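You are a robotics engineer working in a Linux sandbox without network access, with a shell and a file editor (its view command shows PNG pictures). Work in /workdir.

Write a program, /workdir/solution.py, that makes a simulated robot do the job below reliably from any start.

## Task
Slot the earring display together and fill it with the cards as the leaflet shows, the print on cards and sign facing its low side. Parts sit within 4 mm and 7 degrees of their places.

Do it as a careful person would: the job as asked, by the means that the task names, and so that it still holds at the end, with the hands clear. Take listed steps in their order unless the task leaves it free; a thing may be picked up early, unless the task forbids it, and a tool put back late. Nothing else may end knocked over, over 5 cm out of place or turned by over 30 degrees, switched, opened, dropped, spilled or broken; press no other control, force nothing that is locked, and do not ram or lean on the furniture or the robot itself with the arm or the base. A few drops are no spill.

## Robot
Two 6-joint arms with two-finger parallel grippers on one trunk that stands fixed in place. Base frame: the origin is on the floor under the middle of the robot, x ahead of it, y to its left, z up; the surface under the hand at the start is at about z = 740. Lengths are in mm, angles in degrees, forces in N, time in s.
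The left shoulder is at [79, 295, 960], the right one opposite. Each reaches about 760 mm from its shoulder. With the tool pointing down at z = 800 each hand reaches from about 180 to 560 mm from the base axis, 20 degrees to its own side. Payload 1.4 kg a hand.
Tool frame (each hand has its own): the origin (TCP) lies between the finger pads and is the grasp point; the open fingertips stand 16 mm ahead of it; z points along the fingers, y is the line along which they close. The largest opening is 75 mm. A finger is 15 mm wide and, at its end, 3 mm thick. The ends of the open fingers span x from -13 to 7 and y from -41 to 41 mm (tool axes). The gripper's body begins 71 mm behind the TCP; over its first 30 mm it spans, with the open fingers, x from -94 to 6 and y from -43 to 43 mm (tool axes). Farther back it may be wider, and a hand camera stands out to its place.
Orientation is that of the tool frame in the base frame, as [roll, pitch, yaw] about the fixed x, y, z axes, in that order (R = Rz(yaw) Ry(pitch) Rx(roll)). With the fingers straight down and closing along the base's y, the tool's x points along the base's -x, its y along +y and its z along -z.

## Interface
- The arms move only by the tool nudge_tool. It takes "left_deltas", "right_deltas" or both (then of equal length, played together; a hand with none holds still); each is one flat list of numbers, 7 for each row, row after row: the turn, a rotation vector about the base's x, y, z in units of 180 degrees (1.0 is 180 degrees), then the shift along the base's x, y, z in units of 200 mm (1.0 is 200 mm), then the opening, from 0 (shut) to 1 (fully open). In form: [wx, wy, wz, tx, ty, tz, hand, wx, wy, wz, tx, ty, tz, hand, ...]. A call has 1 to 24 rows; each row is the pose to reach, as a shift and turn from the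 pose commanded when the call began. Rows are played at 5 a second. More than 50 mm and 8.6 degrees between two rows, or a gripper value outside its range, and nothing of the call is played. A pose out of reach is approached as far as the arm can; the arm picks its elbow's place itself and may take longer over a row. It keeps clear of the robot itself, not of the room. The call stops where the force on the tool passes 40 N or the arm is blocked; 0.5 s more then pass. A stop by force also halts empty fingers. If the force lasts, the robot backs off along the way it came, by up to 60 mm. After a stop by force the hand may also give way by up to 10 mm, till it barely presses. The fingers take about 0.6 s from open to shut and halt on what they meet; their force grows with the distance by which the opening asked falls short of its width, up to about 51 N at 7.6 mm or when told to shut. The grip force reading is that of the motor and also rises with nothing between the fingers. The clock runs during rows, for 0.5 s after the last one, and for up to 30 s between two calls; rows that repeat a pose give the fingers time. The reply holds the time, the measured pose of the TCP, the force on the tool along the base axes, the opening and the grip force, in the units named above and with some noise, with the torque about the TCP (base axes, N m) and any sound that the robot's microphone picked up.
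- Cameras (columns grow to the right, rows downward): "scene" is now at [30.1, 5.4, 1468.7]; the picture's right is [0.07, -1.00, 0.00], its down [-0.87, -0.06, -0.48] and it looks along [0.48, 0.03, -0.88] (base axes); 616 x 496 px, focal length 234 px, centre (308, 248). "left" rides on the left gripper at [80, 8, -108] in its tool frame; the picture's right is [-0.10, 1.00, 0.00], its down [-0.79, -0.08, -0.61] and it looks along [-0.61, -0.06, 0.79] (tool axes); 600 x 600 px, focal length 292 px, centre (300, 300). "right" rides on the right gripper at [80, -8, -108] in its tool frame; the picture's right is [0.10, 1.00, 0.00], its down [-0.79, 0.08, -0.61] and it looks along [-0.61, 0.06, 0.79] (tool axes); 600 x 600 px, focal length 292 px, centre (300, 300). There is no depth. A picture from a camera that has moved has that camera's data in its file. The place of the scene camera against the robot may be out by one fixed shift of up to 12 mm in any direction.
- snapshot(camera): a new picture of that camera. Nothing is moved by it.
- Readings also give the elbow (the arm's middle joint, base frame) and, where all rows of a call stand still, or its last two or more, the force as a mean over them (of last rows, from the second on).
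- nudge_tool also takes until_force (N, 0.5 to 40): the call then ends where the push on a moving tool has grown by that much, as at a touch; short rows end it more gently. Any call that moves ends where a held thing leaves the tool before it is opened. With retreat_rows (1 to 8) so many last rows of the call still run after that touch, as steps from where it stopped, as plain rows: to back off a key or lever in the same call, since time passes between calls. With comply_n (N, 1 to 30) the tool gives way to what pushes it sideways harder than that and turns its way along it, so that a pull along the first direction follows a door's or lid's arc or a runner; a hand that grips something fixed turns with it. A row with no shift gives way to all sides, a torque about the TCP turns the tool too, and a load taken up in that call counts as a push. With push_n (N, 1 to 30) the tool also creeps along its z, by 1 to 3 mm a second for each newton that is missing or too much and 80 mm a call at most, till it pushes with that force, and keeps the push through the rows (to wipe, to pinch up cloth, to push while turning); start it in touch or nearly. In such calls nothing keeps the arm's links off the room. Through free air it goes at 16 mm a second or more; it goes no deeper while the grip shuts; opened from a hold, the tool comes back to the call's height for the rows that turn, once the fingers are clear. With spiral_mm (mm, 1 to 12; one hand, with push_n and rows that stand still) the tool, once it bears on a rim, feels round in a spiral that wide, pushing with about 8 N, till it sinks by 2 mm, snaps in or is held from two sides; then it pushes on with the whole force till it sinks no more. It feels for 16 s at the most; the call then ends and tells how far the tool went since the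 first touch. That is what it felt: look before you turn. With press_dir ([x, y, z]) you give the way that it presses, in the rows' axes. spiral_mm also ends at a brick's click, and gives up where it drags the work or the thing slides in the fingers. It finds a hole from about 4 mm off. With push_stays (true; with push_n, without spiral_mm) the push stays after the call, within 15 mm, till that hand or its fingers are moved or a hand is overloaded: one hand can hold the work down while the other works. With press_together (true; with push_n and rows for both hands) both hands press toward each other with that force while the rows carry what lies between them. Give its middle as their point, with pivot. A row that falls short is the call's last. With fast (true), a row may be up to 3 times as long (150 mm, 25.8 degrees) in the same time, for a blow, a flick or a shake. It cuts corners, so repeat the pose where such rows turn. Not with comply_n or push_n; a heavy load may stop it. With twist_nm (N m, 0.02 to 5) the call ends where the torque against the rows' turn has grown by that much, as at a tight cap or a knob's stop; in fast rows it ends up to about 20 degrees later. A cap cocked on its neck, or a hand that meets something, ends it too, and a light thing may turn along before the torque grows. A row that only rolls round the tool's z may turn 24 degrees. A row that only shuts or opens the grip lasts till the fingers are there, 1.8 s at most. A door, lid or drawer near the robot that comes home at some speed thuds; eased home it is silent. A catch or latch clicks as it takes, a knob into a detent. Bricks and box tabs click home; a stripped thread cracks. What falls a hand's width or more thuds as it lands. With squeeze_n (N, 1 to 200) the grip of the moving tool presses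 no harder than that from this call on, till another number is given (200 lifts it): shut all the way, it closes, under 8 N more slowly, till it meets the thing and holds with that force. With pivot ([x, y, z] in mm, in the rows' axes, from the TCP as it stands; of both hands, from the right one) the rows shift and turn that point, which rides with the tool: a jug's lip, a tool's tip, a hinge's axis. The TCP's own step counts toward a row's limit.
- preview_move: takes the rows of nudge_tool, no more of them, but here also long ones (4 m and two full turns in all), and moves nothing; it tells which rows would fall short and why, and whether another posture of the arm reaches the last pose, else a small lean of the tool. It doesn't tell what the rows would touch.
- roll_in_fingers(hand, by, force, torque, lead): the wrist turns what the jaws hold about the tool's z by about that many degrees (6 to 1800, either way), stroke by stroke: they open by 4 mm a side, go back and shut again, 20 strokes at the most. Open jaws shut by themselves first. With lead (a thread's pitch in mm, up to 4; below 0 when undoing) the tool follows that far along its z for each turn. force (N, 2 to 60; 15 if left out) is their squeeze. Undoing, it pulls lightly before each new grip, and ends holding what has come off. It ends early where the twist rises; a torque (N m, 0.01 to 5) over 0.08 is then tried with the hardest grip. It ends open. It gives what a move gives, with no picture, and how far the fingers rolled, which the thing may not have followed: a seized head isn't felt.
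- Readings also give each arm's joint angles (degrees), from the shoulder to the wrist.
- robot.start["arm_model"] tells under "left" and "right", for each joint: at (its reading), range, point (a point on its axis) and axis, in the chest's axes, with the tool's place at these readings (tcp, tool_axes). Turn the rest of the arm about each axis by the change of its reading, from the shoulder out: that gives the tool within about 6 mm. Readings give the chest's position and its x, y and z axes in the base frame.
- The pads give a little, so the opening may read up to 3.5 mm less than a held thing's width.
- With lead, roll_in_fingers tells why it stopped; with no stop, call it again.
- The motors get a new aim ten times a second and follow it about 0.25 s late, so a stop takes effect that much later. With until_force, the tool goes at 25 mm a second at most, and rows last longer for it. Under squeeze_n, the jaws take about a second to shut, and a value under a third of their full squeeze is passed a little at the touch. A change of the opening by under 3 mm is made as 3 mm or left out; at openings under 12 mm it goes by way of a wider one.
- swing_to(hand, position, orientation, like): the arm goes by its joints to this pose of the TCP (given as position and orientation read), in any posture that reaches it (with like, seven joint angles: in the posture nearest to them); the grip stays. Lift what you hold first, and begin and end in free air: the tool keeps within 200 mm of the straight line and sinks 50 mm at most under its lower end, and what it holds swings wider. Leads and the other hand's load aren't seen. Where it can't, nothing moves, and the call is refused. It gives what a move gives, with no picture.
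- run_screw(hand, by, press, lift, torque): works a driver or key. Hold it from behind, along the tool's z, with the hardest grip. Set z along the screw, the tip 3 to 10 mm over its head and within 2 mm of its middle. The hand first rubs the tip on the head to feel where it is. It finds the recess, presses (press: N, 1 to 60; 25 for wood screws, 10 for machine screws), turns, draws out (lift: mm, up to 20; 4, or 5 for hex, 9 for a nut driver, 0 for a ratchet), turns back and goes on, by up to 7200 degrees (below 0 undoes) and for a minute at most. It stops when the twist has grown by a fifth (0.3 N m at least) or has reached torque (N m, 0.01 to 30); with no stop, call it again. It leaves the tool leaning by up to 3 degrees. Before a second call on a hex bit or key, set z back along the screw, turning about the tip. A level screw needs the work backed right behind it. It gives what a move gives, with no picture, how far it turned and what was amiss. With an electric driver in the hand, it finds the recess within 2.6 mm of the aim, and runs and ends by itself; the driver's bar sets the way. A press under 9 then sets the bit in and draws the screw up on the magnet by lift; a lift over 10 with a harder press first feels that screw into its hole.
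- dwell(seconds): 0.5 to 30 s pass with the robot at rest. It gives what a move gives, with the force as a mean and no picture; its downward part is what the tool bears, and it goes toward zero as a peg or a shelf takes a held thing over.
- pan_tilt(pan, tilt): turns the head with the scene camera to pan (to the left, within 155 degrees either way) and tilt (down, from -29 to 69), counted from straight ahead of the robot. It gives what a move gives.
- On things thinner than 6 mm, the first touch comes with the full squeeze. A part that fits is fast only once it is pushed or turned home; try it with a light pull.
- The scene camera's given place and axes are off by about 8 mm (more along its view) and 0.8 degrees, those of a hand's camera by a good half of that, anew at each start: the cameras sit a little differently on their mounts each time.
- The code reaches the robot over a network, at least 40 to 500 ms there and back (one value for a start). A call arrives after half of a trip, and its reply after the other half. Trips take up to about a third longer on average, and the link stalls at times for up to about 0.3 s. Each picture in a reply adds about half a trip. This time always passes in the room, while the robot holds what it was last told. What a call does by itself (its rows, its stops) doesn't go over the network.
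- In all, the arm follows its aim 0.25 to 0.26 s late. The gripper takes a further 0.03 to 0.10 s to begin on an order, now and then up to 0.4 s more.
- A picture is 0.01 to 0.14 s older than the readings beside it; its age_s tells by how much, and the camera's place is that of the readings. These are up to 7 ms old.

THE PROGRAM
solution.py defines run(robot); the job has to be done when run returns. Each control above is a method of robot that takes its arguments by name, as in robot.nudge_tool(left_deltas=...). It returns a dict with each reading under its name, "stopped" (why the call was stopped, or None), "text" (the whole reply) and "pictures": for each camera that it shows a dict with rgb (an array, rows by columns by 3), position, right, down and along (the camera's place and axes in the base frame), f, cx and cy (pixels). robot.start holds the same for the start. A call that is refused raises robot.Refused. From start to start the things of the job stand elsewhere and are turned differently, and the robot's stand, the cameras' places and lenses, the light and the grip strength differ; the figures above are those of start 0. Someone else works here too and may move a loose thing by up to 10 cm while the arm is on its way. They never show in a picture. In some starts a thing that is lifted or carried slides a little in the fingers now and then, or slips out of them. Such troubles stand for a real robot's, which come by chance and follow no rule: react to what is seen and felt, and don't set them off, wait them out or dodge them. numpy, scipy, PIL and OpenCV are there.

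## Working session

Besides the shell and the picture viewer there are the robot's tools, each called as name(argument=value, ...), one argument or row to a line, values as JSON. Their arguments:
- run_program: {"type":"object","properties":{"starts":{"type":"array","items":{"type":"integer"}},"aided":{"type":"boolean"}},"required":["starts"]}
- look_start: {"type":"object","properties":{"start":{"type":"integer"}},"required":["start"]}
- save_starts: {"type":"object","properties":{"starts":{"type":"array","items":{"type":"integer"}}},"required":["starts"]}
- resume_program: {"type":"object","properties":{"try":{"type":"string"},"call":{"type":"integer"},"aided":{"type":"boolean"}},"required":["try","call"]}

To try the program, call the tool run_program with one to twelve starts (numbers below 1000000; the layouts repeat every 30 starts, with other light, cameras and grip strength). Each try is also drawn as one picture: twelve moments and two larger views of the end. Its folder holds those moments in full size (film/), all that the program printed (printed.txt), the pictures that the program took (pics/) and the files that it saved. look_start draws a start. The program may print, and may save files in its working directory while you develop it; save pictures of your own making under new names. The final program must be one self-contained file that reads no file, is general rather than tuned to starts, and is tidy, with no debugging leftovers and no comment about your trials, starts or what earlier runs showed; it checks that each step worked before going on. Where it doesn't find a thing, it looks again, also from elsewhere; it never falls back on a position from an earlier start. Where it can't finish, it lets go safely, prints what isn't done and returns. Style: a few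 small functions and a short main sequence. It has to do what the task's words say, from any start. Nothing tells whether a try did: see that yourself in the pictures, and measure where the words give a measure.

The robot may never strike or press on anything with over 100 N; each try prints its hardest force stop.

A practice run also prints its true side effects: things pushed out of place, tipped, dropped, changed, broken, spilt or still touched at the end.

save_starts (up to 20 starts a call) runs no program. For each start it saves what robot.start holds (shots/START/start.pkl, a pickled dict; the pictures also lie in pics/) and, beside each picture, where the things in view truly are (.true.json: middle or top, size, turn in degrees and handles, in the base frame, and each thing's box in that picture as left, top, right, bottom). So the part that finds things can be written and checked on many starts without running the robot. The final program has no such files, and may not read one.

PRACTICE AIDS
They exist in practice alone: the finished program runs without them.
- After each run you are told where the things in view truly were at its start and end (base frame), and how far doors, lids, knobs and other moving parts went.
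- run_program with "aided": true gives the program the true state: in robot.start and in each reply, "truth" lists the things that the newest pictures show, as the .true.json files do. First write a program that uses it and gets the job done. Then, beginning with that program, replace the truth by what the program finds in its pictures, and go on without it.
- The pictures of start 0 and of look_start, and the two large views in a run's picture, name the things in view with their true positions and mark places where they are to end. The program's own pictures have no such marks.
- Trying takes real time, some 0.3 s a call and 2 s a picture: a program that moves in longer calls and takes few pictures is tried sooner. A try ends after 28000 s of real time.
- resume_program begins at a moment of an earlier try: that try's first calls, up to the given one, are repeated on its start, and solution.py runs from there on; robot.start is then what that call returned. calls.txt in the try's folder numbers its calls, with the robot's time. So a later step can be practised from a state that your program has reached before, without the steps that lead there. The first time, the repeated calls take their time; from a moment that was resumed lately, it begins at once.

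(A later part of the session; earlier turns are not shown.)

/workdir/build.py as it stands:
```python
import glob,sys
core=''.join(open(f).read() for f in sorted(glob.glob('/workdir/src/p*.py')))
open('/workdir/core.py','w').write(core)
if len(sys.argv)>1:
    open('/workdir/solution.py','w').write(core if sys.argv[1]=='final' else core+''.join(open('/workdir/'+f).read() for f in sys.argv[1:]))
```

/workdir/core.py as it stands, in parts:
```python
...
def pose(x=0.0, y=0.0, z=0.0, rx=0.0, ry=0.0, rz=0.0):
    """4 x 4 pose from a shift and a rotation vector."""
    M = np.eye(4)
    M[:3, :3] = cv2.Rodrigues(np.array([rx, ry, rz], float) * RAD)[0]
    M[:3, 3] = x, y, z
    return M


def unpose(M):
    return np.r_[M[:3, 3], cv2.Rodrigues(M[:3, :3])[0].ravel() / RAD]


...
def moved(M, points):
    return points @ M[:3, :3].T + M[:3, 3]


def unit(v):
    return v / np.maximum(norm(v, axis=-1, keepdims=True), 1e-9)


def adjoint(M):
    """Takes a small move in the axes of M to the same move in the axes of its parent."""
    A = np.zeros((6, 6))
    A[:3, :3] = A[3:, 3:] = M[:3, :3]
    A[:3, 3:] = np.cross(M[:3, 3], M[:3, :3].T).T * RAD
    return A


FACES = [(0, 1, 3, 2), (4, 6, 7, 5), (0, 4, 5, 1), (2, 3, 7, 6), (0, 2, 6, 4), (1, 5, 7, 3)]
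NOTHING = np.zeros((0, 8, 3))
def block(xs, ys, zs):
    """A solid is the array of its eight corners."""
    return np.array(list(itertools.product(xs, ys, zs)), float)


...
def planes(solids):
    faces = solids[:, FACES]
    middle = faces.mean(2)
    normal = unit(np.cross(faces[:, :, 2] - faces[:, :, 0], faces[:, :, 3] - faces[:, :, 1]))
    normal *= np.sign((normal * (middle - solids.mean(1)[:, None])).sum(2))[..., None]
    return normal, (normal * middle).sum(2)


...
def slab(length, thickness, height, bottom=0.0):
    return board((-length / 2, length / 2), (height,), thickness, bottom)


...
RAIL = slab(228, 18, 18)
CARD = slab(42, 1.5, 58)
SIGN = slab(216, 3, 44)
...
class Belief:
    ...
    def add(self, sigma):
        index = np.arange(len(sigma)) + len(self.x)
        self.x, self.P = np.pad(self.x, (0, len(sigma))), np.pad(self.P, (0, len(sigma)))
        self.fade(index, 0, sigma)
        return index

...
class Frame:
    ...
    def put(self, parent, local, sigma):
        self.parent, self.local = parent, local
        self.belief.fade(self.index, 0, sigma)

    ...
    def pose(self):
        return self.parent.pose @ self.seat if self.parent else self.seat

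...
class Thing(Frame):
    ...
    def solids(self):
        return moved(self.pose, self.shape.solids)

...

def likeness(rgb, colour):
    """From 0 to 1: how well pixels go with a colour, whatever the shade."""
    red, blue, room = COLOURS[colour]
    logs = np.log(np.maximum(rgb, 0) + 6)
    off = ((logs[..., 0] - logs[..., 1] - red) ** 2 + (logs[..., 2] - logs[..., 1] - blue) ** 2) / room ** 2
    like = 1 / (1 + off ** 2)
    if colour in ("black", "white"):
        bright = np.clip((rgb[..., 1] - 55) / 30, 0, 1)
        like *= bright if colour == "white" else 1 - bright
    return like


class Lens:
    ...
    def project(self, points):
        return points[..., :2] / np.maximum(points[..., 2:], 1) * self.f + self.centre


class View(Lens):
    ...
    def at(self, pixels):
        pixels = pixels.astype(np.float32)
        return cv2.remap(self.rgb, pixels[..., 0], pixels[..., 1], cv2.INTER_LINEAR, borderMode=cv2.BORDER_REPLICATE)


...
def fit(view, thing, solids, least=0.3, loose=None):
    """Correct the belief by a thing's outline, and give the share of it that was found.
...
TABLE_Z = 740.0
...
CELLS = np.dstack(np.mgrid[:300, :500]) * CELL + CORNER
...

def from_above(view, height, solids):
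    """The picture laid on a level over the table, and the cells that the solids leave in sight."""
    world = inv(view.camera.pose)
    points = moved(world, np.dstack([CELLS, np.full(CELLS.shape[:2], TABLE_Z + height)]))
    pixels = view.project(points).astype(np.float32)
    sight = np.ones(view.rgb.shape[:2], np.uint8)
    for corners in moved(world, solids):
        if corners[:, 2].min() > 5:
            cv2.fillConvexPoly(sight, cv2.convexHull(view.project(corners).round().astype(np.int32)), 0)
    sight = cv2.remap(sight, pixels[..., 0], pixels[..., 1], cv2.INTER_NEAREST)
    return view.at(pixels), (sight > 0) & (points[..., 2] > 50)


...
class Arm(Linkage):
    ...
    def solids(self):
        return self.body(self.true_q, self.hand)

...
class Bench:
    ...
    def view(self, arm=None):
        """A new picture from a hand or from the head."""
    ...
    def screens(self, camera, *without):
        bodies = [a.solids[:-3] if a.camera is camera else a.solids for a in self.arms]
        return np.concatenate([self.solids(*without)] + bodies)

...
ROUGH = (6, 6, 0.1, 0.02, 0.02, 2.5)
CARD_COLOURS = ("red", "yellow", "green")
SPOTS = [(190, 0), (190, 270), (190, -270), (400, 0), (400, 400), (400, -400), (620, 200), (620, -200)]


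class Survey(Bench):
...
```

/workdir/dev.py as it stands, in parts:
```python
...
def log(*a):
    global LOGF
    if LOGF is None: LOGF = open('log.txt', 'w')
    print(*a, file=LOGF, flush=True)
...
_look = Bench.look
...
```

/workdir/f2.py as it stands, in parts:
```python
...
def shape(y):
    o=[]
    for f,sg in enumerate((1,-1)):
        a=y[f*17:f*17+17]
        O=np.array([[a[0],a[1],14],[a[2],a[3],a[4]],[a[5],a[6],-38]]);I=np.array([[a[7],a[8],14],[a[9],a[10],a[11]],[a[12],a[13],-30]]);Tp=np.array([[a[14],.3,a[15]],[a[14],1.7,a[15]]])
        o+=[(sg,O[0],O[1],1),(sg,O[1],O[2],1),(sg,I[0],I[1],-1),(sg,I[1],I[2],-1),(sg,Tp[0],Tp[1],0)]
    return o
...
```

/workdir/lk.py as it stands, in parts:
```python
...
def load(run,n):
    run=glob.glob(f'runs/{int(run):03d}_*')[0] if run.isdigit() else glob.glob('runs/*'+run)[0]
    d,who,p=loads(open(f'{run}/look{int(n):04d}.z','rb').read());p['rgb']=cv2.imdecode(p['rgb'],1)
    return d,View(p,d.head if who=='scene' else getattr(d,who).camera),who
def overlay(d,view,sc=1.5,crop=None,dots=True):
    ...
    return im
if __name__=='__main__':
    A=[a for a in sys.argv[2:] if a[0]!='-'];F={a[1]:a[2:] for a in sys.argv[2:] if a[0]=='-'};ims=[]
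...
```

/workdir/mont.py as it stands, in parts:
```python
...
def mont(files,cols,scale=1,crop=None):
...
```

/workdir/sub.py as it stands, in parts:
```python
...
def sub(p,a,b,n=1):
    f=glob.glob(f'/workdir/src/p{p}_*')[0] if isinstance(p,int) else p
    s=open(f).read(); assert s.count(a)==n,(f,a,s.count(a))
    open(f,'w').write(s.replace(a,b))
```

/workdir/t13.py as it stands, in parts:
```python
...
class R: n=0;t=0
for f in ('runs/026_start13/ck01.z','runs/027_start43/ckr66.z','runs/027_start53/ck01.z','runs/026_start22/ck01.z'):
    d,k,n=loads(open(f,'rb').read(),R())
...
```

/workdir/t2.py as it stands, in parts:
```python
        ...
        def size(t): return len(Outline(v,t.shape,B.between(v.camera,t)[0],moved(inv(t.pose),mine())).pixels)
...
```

View /workdir/v/b.png

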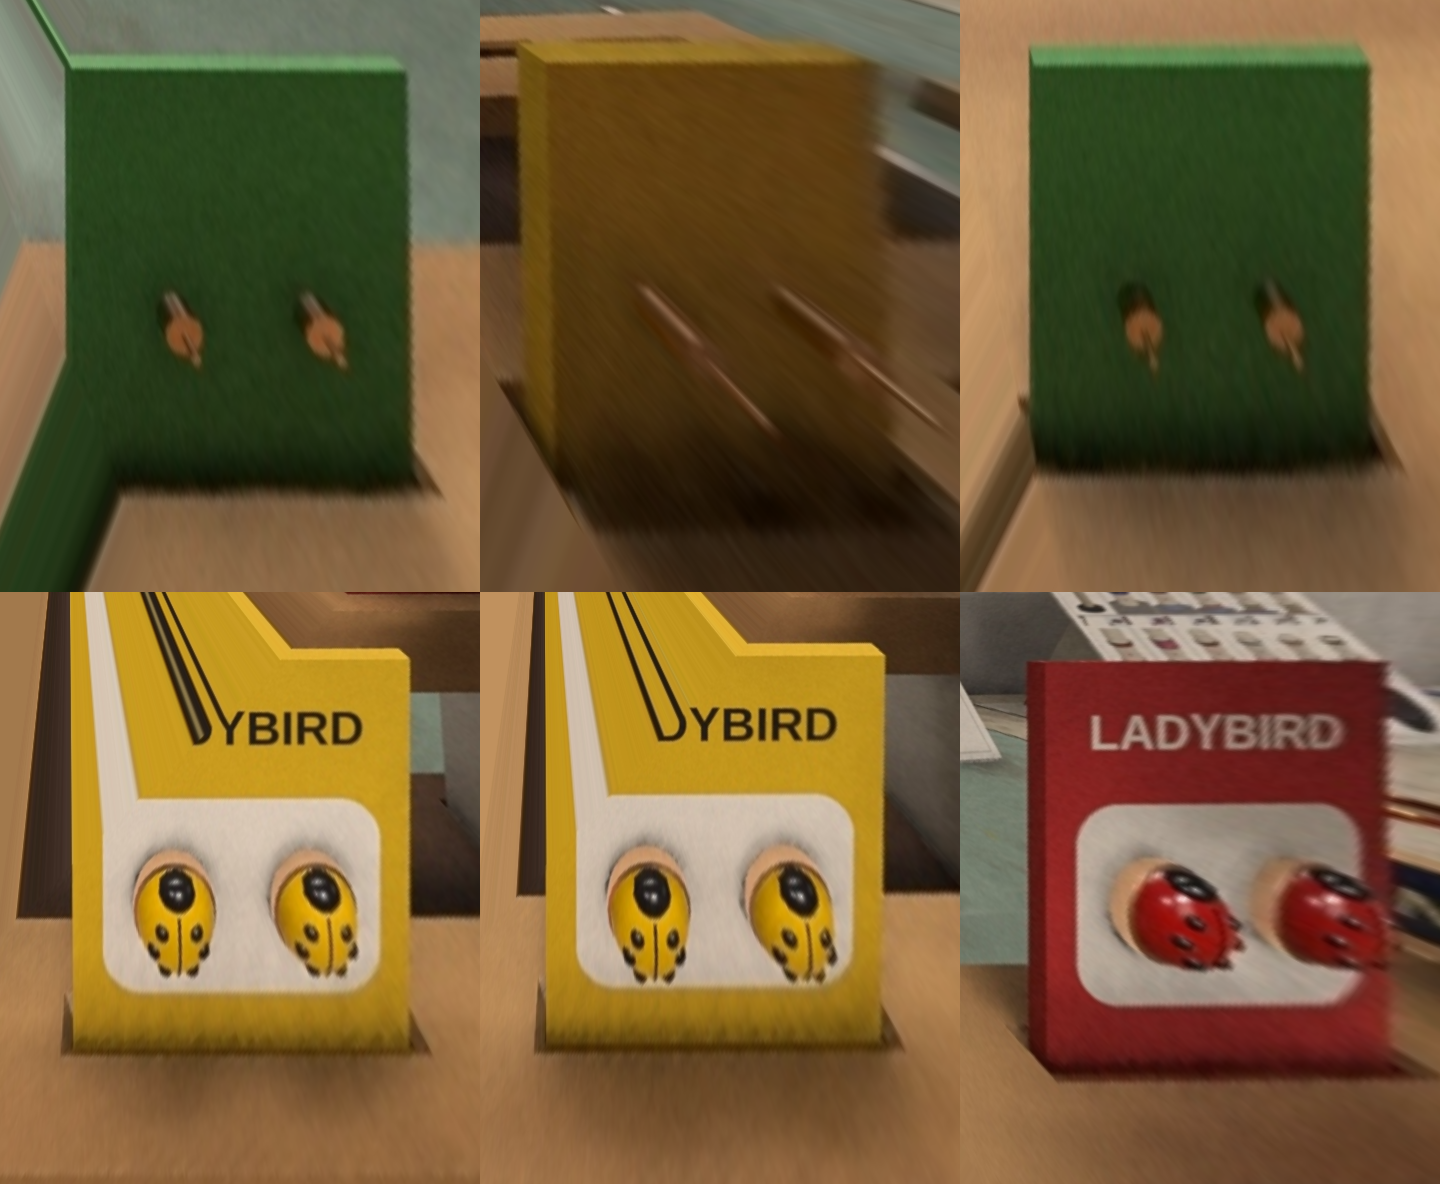

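View /workdir/v/a.png

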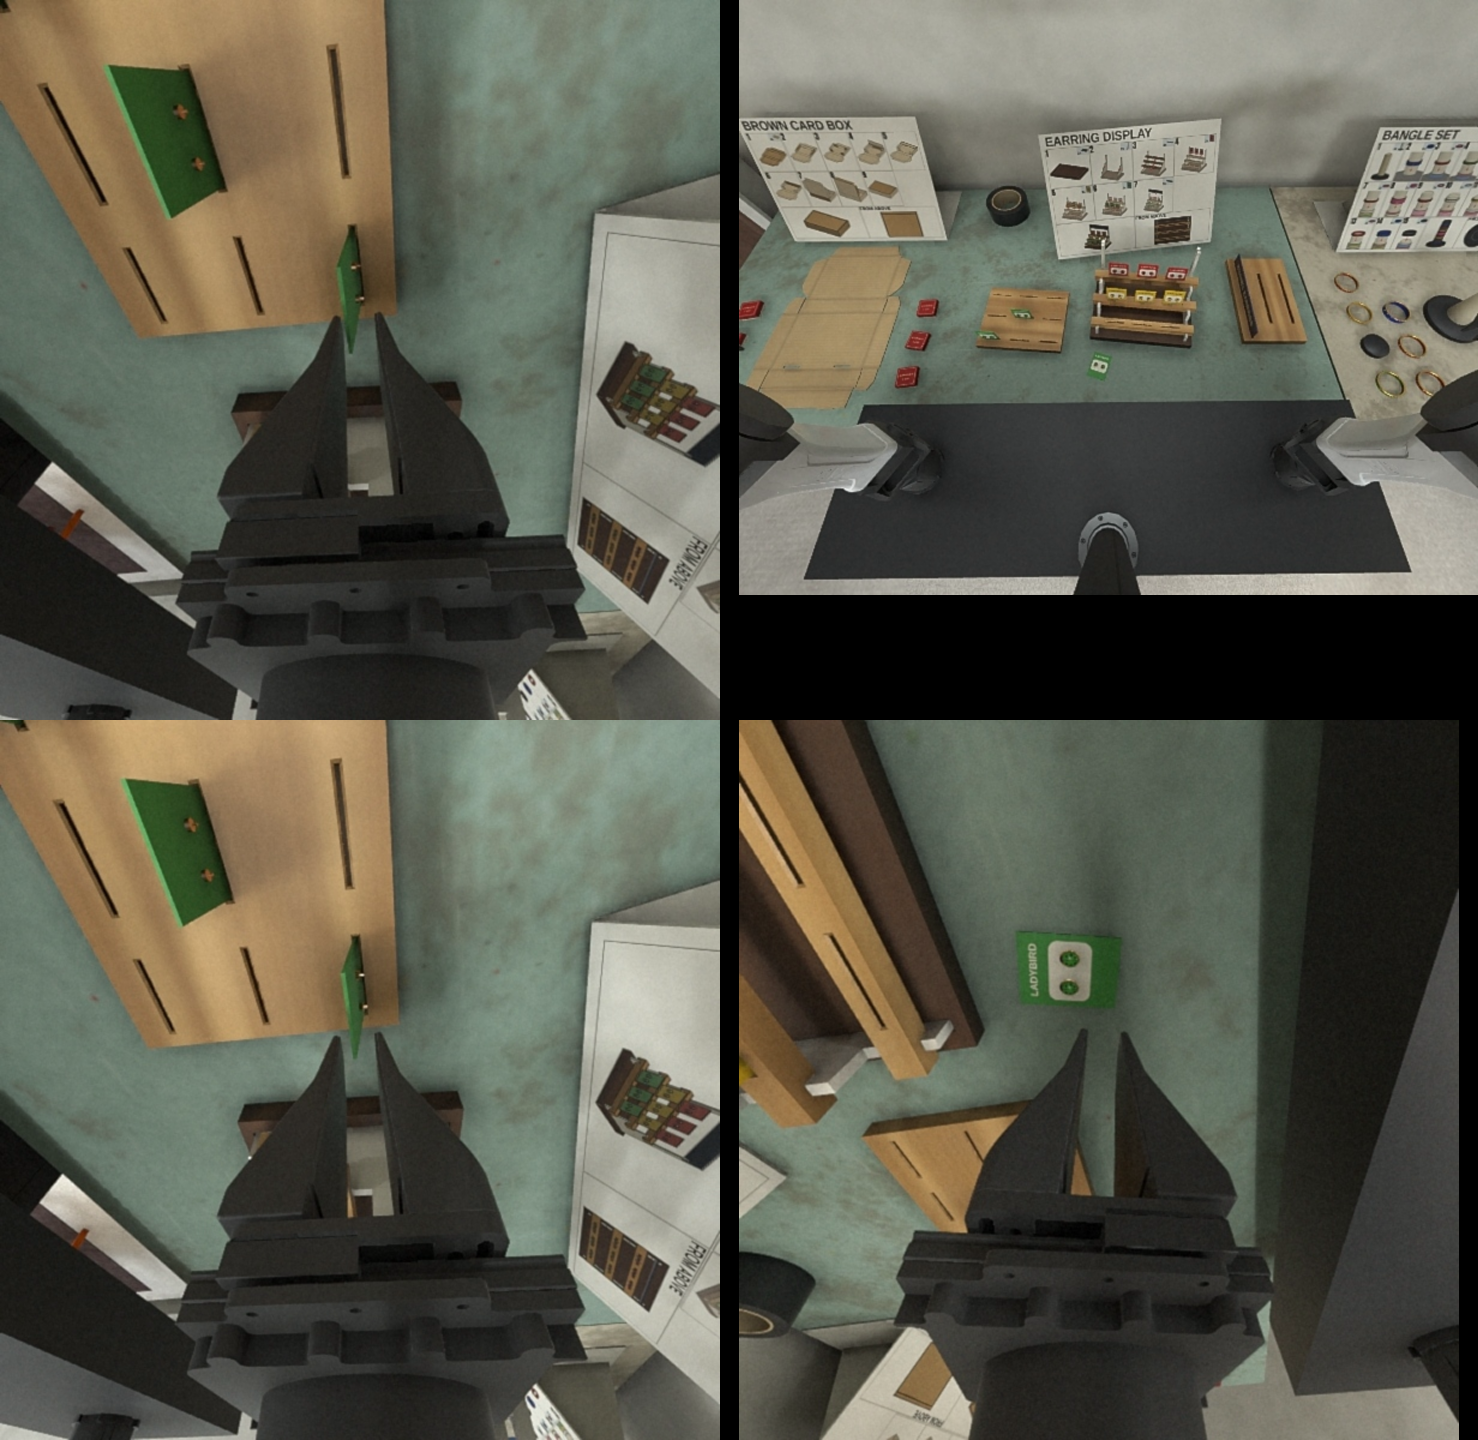

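```bash
cd /workdir && rm -rf src_029 && cp -r src src_029 && cat sub.py
python3 - <<'E'
from sub import sub
sub(1,'''from scipy.optimize import linear_sum_assignment
''','''from scipy.optimize import linear_sum_assignment
from scipy.spatial.transform import Rotation
''')
sub(1,'''def hidden(eye, points, solids):
    """Which points the solids hide from the eye."""
    normal, offset = planes(solids)
    room = (offset - 0.12 - normal @ eye)[..., None]
    rate = normal @ (points - eye).T + 1e-9
    enter = np.where(rate < 0, room / rate, 0).max(1, initial=0)
    leave = np.where(rate > 0, room / rate, 1).min(1, initial=1)
    return (enter < leave).any(0)
''','''def sight(eye, points, solids):
    """What share of the way to each point the eye sees before it meets a solid."""
    normal, offset = planes(solids)
    room = (offset - 0.12 - normal @ eye)[..., None]
    rate = normal @ (points - eye).T + 1e-9
    enter = np.where(rate < 0, room / rate, 0).max(1, initial=0)
    leave = np.where(rate > 0, room / rate, 1).min(1, initial=1)
    return np.where(enter < leave, enter, 1).min(0, initial=1)


def hidden(eye, points, solids):
    return sight(eye, points, solids) < 1


def skin(solids):
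    """Evenly spread points on the outside of solids, and at each the normal times the area that it stands for."""
    faces = solids[:, FACES].reshape(-1, 4, 3)
    runs = faces[:, (1, 3)] - faces[:, :1]
    lengths, rows = norm(runs, axis=2), []
    counts = np.ceil(lengths / np.sqrt(lengths.prod(1).sum() / 170)).astype(int)
    for corner, run, count, area in zip(faces[:, 0], runs, counts, planes(solids)[0].reshape(-1, 3) * lengths.prod(1)[:, None]):
        rows += [np.r_[corner + (np.add(k, 0.5) / count) @ run, area / count.prod()] for k in np.ndindex(*count)]
    points, areas = np.hsplit(np.array(rows), 2)
    outside = points + unit(areas)
    covered = ((outside[:, None] >= solids.min(1)) & (outside[:, None] <= solids.max(1))).all(2).any(1)
    return points[~covered], areas[~covered]
''')
E
grep -n "sight" src/*.py | grep -v p1_
```

```text
import glob
def sub(p,a,b,n=1):
    f=glob.glob(f'/workdir/src/p{p}_*')[0] if isinstance(p,int) else p
    s=open(f).read(); assert s.count(a)==n,(f,a,s.count(a))
    open(f,'w').write(s.replace(a,b))
src/p3_vision.py:180:    """The picture laid on a level over the table, and the cells that the solids leave in sight."""
src/p3_vision.py:184:    sight = np.ones(view.rgb.shape[:2], np.uint8)
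src/p3_vision.py:187:            cv2.fillConvexPoly(sight, cv2.convexHull(view.project(corners).round().astype(np.int32)), 0)
src/p3_vision.py:188:    sight = cv2.remap(sight, pixels[..., 0], pixels[..., 1], cv2.INTER_NEAREST)
src/p3_vision.py:189:    return view.at(pixels), (sight > 0) & (points[..., 2] > 50)
src/p3_vision.py:192:def bare(rgb, sight):
src/p3_vision.py:196:    weight = sight * likeness(rgb, "table") * (norm(CELLS - (430, 0), axis=2) < 400)
src/p3_vision.py:204:    rgb, sight = from_above(view, height, solids)
src/p3_vision.py:205:    table, brightness = bare(rgb, sight)
src/p3_vision.py:208:    signed = (np.where(table, -1, like) * sight).astype(np.float32)
src/p3_vision.py:228:    rgb, sight = from_above(view, 0, known)
src/p3_vision.py:229:    free = np.maximum(grown(grown(bare(rgb, sight)[0], -4), 4), grown(~sight & (abs(CELLS[..., 1]) < 650), 7))
src/p5_bench.py:105:            sight = pose(*middle, rz=turn) @ pose(ry=90 + slope) @ pose(z=-far, rz=90 + roll)
src/p5_bench.py:106:            q = arm.joints(sight @ pose(rx=-up) @ pose(ry=across) @ inv(arm.camera.seat))
```

```bash
cd /workdir && python3 - <<'E'
from sub import sub
sub(1,'def sight(eye','def depths(eye');sub(1,'return sight(eye','return depths(eye')
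E
python3 build.py; cat core.py dev.py > devcore.py; python3 - <<'E'
import sys
sys.argv=['x']
from lk import *
ims=[]
import glob
for run in ('027_start36','027_start39'):
  best={}
  for f in sorted(glob.glob(f'runs/{run}/look*.z'))[-40::2]:
    n=f[-6:-2];d,v,who=load(run,n)
    c=d.sign
    S=inv(v.camera.pose)@c.pose@pose(z=22);e=inv(S)[:3,3]
    px=v.project(S[:3,3])
    if (abs(px-300)<230).all() and S[2,3]>50:
        vis=1-hidden(v.camera.pose[:3,3],moved(c.pose,np.mgrid[-100:101:20,:1,12:40:8].reshape(3,-1).T),d.screens(v.camera,c)).mean()
        best.setdefault(int(np.sign(e[1])),[]).append((vis**3*abs(e[1])/norm(e)**3,n,e.round()))
  for s in best:
    b=max(best[s],key=lambda b:b[0])
    print(s,b);d,v,who=load(run,b[1]);c=d.sign
    g=np.mgrid[50:-6:-.25,-120:120:.25];P=np.dstack([g[1],0*g[0]+1.5*s,g[0]]);ims.append(np.clip(v.at(v.project(moved(inv(v.camera.pose)@c.pose,P))),0,255).astype(np.uint8)[:,:,::-1])
cv2.imwrite('v/b.png',mont(ims,1))
E
```

```text
-1 (np.float64(7.827148935152683e-06), '0980', array([-202.,  -82.,  -17.]))
1 (np.float64(7.017933453586582e-07), '0932', array([127.,   7., 100.]))
-1 (np.float64(3.4842398296664815e-06), '0949', array([-260.,  -90.,  -16.]))
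1 (np.float64(5.295671735300841e-07), '0902', array([158.,  12., 137.]))
```

View /workdir/v/b.png

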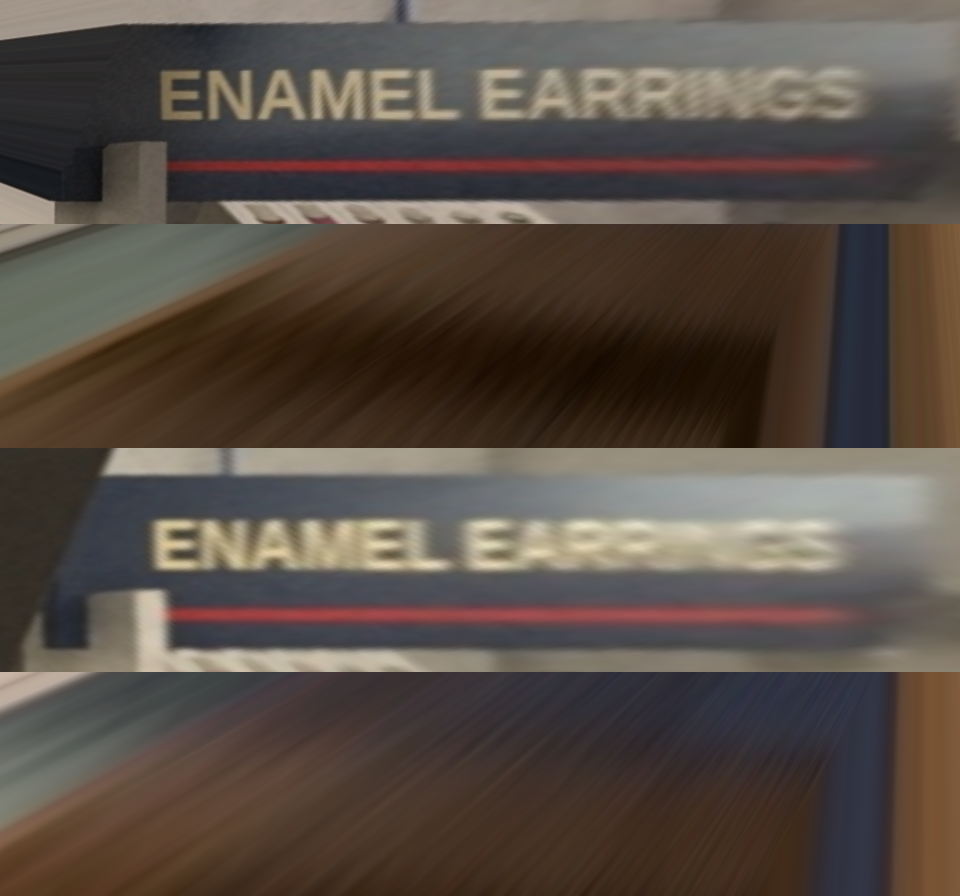

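```bash
cd /workdir && python3 - <<'E'
from sub import sub
sub(1,'''SIDE_HOLDER = slab(232, 144, 18.3)
''','''SIDE_HOLDER = slab(232, 144, 18.3)

# What tells a part from its turned self (a card's text, the sign's red line, a rail's slots):
# a line along it and a plain line on either side, the way that they face, and the turns that look alike without it.
Mark = namedtuple("Mark", "lines normal turns")


def mark(shape, xs, lines, normal, turns):
    middle = pose(z=shape.size[2] / 2)
    return Mark(np.array([[(x, y, z) for x in xs] for y, z in lines]), np.array(normal), [middle @ turn @ inv(middle) for turn in turns])


FLIPS = [pose(), pose(ry=180), pose(rx=180), pose(rz=180)]
MARKS = {CARD: mark(CARD, np.linspace(-15, 15, 61), [(-0.75, z) for z in (49.5, 43.5, 55)], (0, -1, 0), FLIPS),
         SIGN: mark(SIGN, np.linspace(-80, 80, 61), [(-1.5, z) for z in (8.5, 4, 13.5)], (0, -1, 0), FLIPS),
         RAIL: mark(RAIL, np.add.outer((-62, 0, 62), np.linspace(-18, 18, 20)).ravel(), [(y, 18) for y in (0, -6, 6)], (0, 0, 1),
                    [pose(rx=turn) for turn in (0, 90, -90, 180)])}
''')
sub(2,'''    @property
    def seat(self):''','''    def turn(self, M):
        """Count the same place from other axes."""
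        belief, A = self.belief, adjoint(inv(M))
        self.local = self.local @ M
        belief.x[self.index], belief.P[self.index] = A @ belief.x[self.index], A @ belief.P[self.index]
        belief.P[:, self.index] = belief.P[:, self.index] @ A.T

    @property
    def seat(self):''')
sub(3,'''# ---------------------------------------------------------------- finding things on the table
''','''def contrast(view, lines, solids):
    """How plainly the first of three lines differs from the other two; None if they are out of sight."""
    pixels = view.project(moved(inv(view.camera.pose), lines))
    covered = hidden(view.camera.pose[:3, 3], lines.reshape(-1, 3), solids).reshape(3, -1)
    along, across = unit(pixels[0, -1] - pixels[0, 0]), pixels[1] - pixels[2]
    seen = ((abs(pixels - view.centre) < view.centre).all(2) & ~covered).all(0) & (abs(across @ (along[1], -along[0])) > 6)
    if seen.mean() < 0.25:
        return None
    logs = np.log(view.at(pixels)[:, seen].mean(1) + 6)
    return norm(logs[1:] - logs[0], axis=1).min()


# ---------------------------------------------------------------- finding things on the table
''')
E
python3 build.py; cat core.py dev.py > devcore.py; cat > mk_t.py <<'E'
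import sys
from lk import *
from multiprocessing import Pool
def one(run):
  R=[]
  for f in sorted(glob.glob(f'runs/{run}/look*.z'))[::7]:
    n=f[-6:-2];d,v,who=load(run,n);r=devcore._look(d,v)
    for t,q in r.items():
        if t.shape in MARKS and (q or 0)>.45:
            m=MARKS[t.shape];S=d.screens(v.camera)
            for k,T in enumerate(m.turns):
                c=contrast(v,moved(t.pose@T,m.lines),S)
                if c is not None: R.append((t.name,k>0,c,run,n,k))
  return R
with Pool(2) as p: R=sum(p.map(one,['027_start36','027_start39','027_start43','027_start46']),[])
for key in sorted({r[:2] for r in R}):
    L=sorted((r[2:] for r in R if r[:2]==key));c=np.array([l[0] for l in L]);print(key,len(c),np.percentile(c,[0,2,10,50,90,98,100]),L[-1 if key[1] else 0][1:])
E
OMP_NUM_THREADS=1 python3 mk_t.py
```

```text
('green card', False) 66 [0.36 0.44 0.57 1.01 1.14 1.17 1.2 ] ('027_start43', '0706', 0)
('green card', True) 28 [0.01 0.01 0.01 0.03 0.06 0.09 0.11] ('027_start39', '0920', 3)
('rail', False) 189 [0.04 0.07 0.29 1.71 2.7  3.03 3.36] ('027_start39', '0282', 0)
('rail', True) 158 [0.01 0.01 0.02 0.06 0.15 0.27 0.39] ('027_start46', '0633', 1)
('red card', False) 131 [0.7  0.8  1.03 1.36 1.5  1.57 1.59] ('027_start46', '0151', 0)
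('red card', True) 22 [0.01 0.01 0.01 0.03 0.07 0.08 0.08] ('027_start36', '0601', 1)
('sign', False) 5 [0.57 0.58 0.62 0.82 1.32 1.56 1.62] ('027_start36', '0973', 0)
('sign', True) 51 [0.01 0.01 0.02 0.06 0.14 0.22 0.73] ('027_start46', '0221', 1)
('yellow card', False) 82 [0.14 0.18 0.27 0.42 0.59 0.75 0.92] ('027_start39', '0792', 0)
('yellow card', True) 27 [0.01 0.01 0.02 0.03 0.09 0.1  0.11] ('027_start36', '0687', 3)
```

```bash
cd /workdir && python3 - <<'E'
from sub import sub
sub(1,'''# a line along it and a plain line on either side, the way that they face, and the turns that look alike without it.
Mark = namedtuple("Mark", "lines normal turns")


def mark(shape, xs, lines, normal, turns):
    middle = pose(z=shape.size[2] / 2)
    return Mark(np.array([[(x, y, z) for x in xs] for y, z in lines]), np.array(normal), [middle @ turn @ inv(middle) for turn in turns])
''','''# a line along it with a plain line on either side, the way they face, their least contrast, and the turns that look alike.
Mark = namedtuple("Mark", "lines normal least turns")


def mark(shape, xs, lines, normal, least, turns):
    middle = pose(z=shape.size[2] / 2)
    lines = np.array([[(x, y, z) for x in xs] for y, z in lines])
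    return Mark(lines, np.array(normal), least, [middle @ turn @ inv(middle) for turn in turns])
''')
sub(1,'(49.5, 43.5, 55)], (0, -1, 0), FLIPS','(49.5, 43.5, 55)], (0, -1, 0), 0.18, FLIPS')
sub(1,'(8.5, 4, 13.5)], (0, -1, 0), FLIPS','(8.5, 4, 13.5)], (0, -1, 0), 0.35, FLIPS')
sub(1,'''(0, -6, 6)], (0, 0, 1),
                    [pose''','''(0, -6, 6)], (0, 0, 1),
                    0.4, [pose''')
sub(3,'''def from_above(view, height, solids):
    """The picture laid on a level over the table, and the cells that the solids leave in sight."""
    world = inv(view.camera.pose)
    points = moved(world, np.dstack([CELLS, np.full(CELLS.shape[:2], TABLE_Z + height)]))
    pixels = view.project(points).astype(np.float32)
    sight = np.ones(view.rgb.shape[:2], np.uint8)
    for corners in moved(world, solids):
        if corners[:, 2].min() > 5:
            cv2.fillConvexPoly(sight, cv2.convexHull(view.project(corners).round().astype(np.int32)), 0)
    sight = cv2.remap(sight, pixels[..., 0], pixels[..., 1], cv2.INTER_NEAREST)
''','''def uncovered(view, solids):
    """The pixels that none of the solids covers."""
    mask = np.ones(view.rgb.shape[:2], np.uint8)
    for corners in moved(inv(view.camera.pose), solids):
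        if corners[:, 2].min() > 5:
            cv2.fillConvexPoly(mask, cv2.convexHull(view.project(corners).round().astype(np.int32)), 0)
    return mask


def from_above(view, height, solids):
    """The picture laid on a level over the table, and the cells that the solids leave in sight."""
    points = moved(inv(view.camera.pose), np.dstack([CELLS, np.full(CELLS.shape[:2], TABLE_Z + height)]))
    pixels = view.project(points).astype(np.float32)
    sight = cv2.remap(uncovered(view, solids), pixels[..., 0], pixels[..., 1], cv2.INTER_NEAREST)
''')
open('src/p3_vision.py','a').write('''

# ---------------------------------------------------------------- finding a part that has fallen

class Clue:
    """Where a picture shows a part's colour that no known thing of that colour accounts for, and how far it sees there."""

    def __init__(self, view, colour, solids, alike):
        self.lens, self.camera = view, view.camera.pose
        rival = np.max([likeness(view.rgb, other) for other in ("table", "wood", "walnut") if other != colour], 0)
        signed = np.tanh(4 * (likeness(view.rgb, colour) - np.maximum(rival, 0.35)))
        if colour in CARD_COLOURS:
            signed = np.maximum(signed, 1.3 * likeness(view.rgb, "white") - 1)
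        self.signed = np.pad((signed * cv2.erode(uncovered(view, alike), np.ones((3, 3))))[1:-1, 1:-1], 1)
        rows, columns = np.mgrid[2:signed.shape[0]:4, 2:signed.shape[1]:4]
        ends = self.camera[:3, 3] + 1500 * self.rays(rows, columns)
        solids = np.concatenate([solids, [block((-999, 2000), (-2000, 2000), (0, TABLE_Z))]])
        self.depth = 1500 * np.array([depths(self.camera[:3, 3], row, solids) for row in ends])

    def rays(self, rows, columns):
        flat = (np.stack([columns, rows], -1) - self.lens.centre) / self.lens.f
        return np.concatenate([flat, np.ones_like(flat[..., :1])], -1) @ self.camera[:3, :3].T

    def spots(self, random, count):
        """Random points over the table that the picture shows in the colour."""
        rows, columns = np.nonzero(self.signed > 0.5)
        chosen = random.integers(max(len(rows), 1), size=count * (len(rows) > 0))
        rows, columns = rows[chosen], columns[chosen]
        rays = self.rays(rows, columns)
        nearer = random.exponential(25, len(rows)) * random.integers(2, size=len(rows))
        return self.camera[:3, 3] + rays * (self.depth[rows // 4, columns // 4] - nearer)[:, None]

    def merit(self, places, points, areas, near):
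        """For each place of a skin, the area near a point that it would account for, less that which it would belie."""
        seen = inv(self.camera) @ places
        points = points @ seen[:, :3, :3].transpose(0, 2, 1) + seen[:, None, :3, 3]
        depth = np.maximum(points[..., 2], 30)
        size = np.maximum(-(areas @ seen[:, :3, :3].transpose(0, 2, 1) * points).sum(2), 0) / depth ** 3
        columns, rows = np.clip(self.lens.project(points).round(), 0, np.array(self.signed.shape[::-1]) - 1).astype(int).T
        shown = depth < self.depth[rows // 4, columns // 4].T + 10
        return (self.signed[rows, columns].T * shown * size).sum(1) * max(moved(inv(self.camera), near)[2], 100) ** 2


def likeliest(clues, shape, allowed, random):
    """The place of a shape that goes best with the clues, among those whose middles are allowed; or None."""
    points, areas = skin(shape.solids)
    middle = points.mean(0)
    spots = np.concatenate([clue.spots(random, 20000) for clue in clues])
    spots = random.permutation(spots[allowed(spots)])[:4000]
    if len(spots) < 10:
        return None

    def poses(turns, shifts):
        M = np.tile(np.eye(4), (len(shifts), 1, 1))
        M[:, :3, :3], M[:, :3, 3] = turns.as_matrix(), shifts
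        return M

    def merit(places):
        middles = (places @ np.r_[middle, 1])[:, :3]
        sunk = np.maximum(TABLE_Z - 2 - (places[:, 2, :3] @ points.T).min(1) - places[:, 2, 3], 0)
        return (sum(clue.merit(places, points, areas, near) for clue in clues) - 30 * sunk) * allowed(middles)
    near = np.median(spots, 0)
    turns = random.uniform(-180, 180, (len(spots), 3))
    turns[::2, :2] = random.choice((-90, 0, 90), len(turns[::2]))[:, None] * (1, 0)
    turns = Rotation.from_euler("xyz", turns, degrees=True)
    places = poses(turns, spots - turns.apply(random.choice(points, len(spots))))
    places = places[np.argsort(-merit(places))]
    for count, size in zip(np.geomspace(60, 4, 30).astype(int), np.geomspace(shape.size.max() / 4, 1, 30)):
        steps = random.normal(0, size, (count * 20, 6)) * random.integers(2, size=(count * 20, 6))
        steps[::20] = 0
        radii = norm(np.cross(points[:, None] - middle, np.eye(3)), axis=2).max(0)
        turns = Rotation.from_rotvec(steps[:, 3:] / radii)
        tried = places[:count].repeat(20, 0) @ poses(turns, steps[:, :3] + middle - turns.apply(middle))
        merits = merit(tried).reshape(count, 20)
        places = tried.reshape(count, 20, 4, 4)[np.arange(count), merits.argmax(1)][np.argsort(-merits.max(1))]
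    return places[0] if merits.max() > 0 else None
''')
sub(6,'''CARD_COLOURS = ("red", "yellow", "green")
''','')
sub(3,'''

def likeness(''','''CARD_COLOURS = ("red", "yellow", "green")


def likeness(''')
E
python3 build.py; cat core.py dev.py > devcore.py; cat > ff.py <<'E'
from lk import *
import time
def clue(d,v,part):
    alike=np.concatenate([NOTHING]+[t.solids for t in d.things if t.colour==part.colour and t is not part])
    return Clue(v,part.colour,d.screens(v.camera,part),alike)
if __name__=='__main__':
  C=[];ims=[]
  for n in (607,612):
    d,v,who=load('027_start53',n);devcore._look(d,v)
    part=next(c for c in d.cards if c not in d.things)
    t0=time.time();C.append(clue(d,v,part));print(time.time()-t0,unpose(part.pose))
    near=part.pose[:3,3]
    P=likeliest(C,CARD,lambda p:norm((p-near)[:,:2],axis=1)<250,np.random.default_rng(0));print(time.time()-t0,unpose(P),moved(P,np.array([0,0,29])),P[:3,1])
    part.put(d.table,inv(d.table.pose)@P,(3,3,3,6,6,6));d.things.append(part)
    print(fit(v,part,d.screens(v.camera)),moved(part.pose,np.array([0,0,29])),part.pose[:3,1])
    print([contrast(v,moved(part.pose@T,MARKS[CARD].lines),d.screens(v.camera)) for T in MARKS[CARD].turns])
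    ims+=[overlay(d,v,1),np.repeat((C[-1].signed*127+128).astype(np.uint8)[...,None],3,2)]
  cv2.imwrite('v/a.png',mont(ims,2))
E
python3 ff.py
```

```text
0.07868671417236328 [ 253.04   28.96  739.92   -0.06    0.03 -110.51]
0.5462663173675537 [233.33  27.03 766.39  46.65  22.16  73.1 ] [252.75  17.73 785.82] [-0.69  0.07  0.72]
0.5105806081738626 [254.01  18.33 785.75] [-0.69  0.1   0.72]
[None, None, None, None]
0.10261869430541992 [ 253.04   28.96  739.93   -0.06    0.03 -110.51]
1.3892230987548828 [243.08  25.73 744.64  79.16  51.59  62.02] [270.77  17.14 745.45] [-0.06 -0.1   0.99]
0.6152491800142204 [270.24  18.   741.31] [ 0.02 -0.03  1.  ]
[None, None, np.float32(0.019207275), np.float32(1.0232508)]
```

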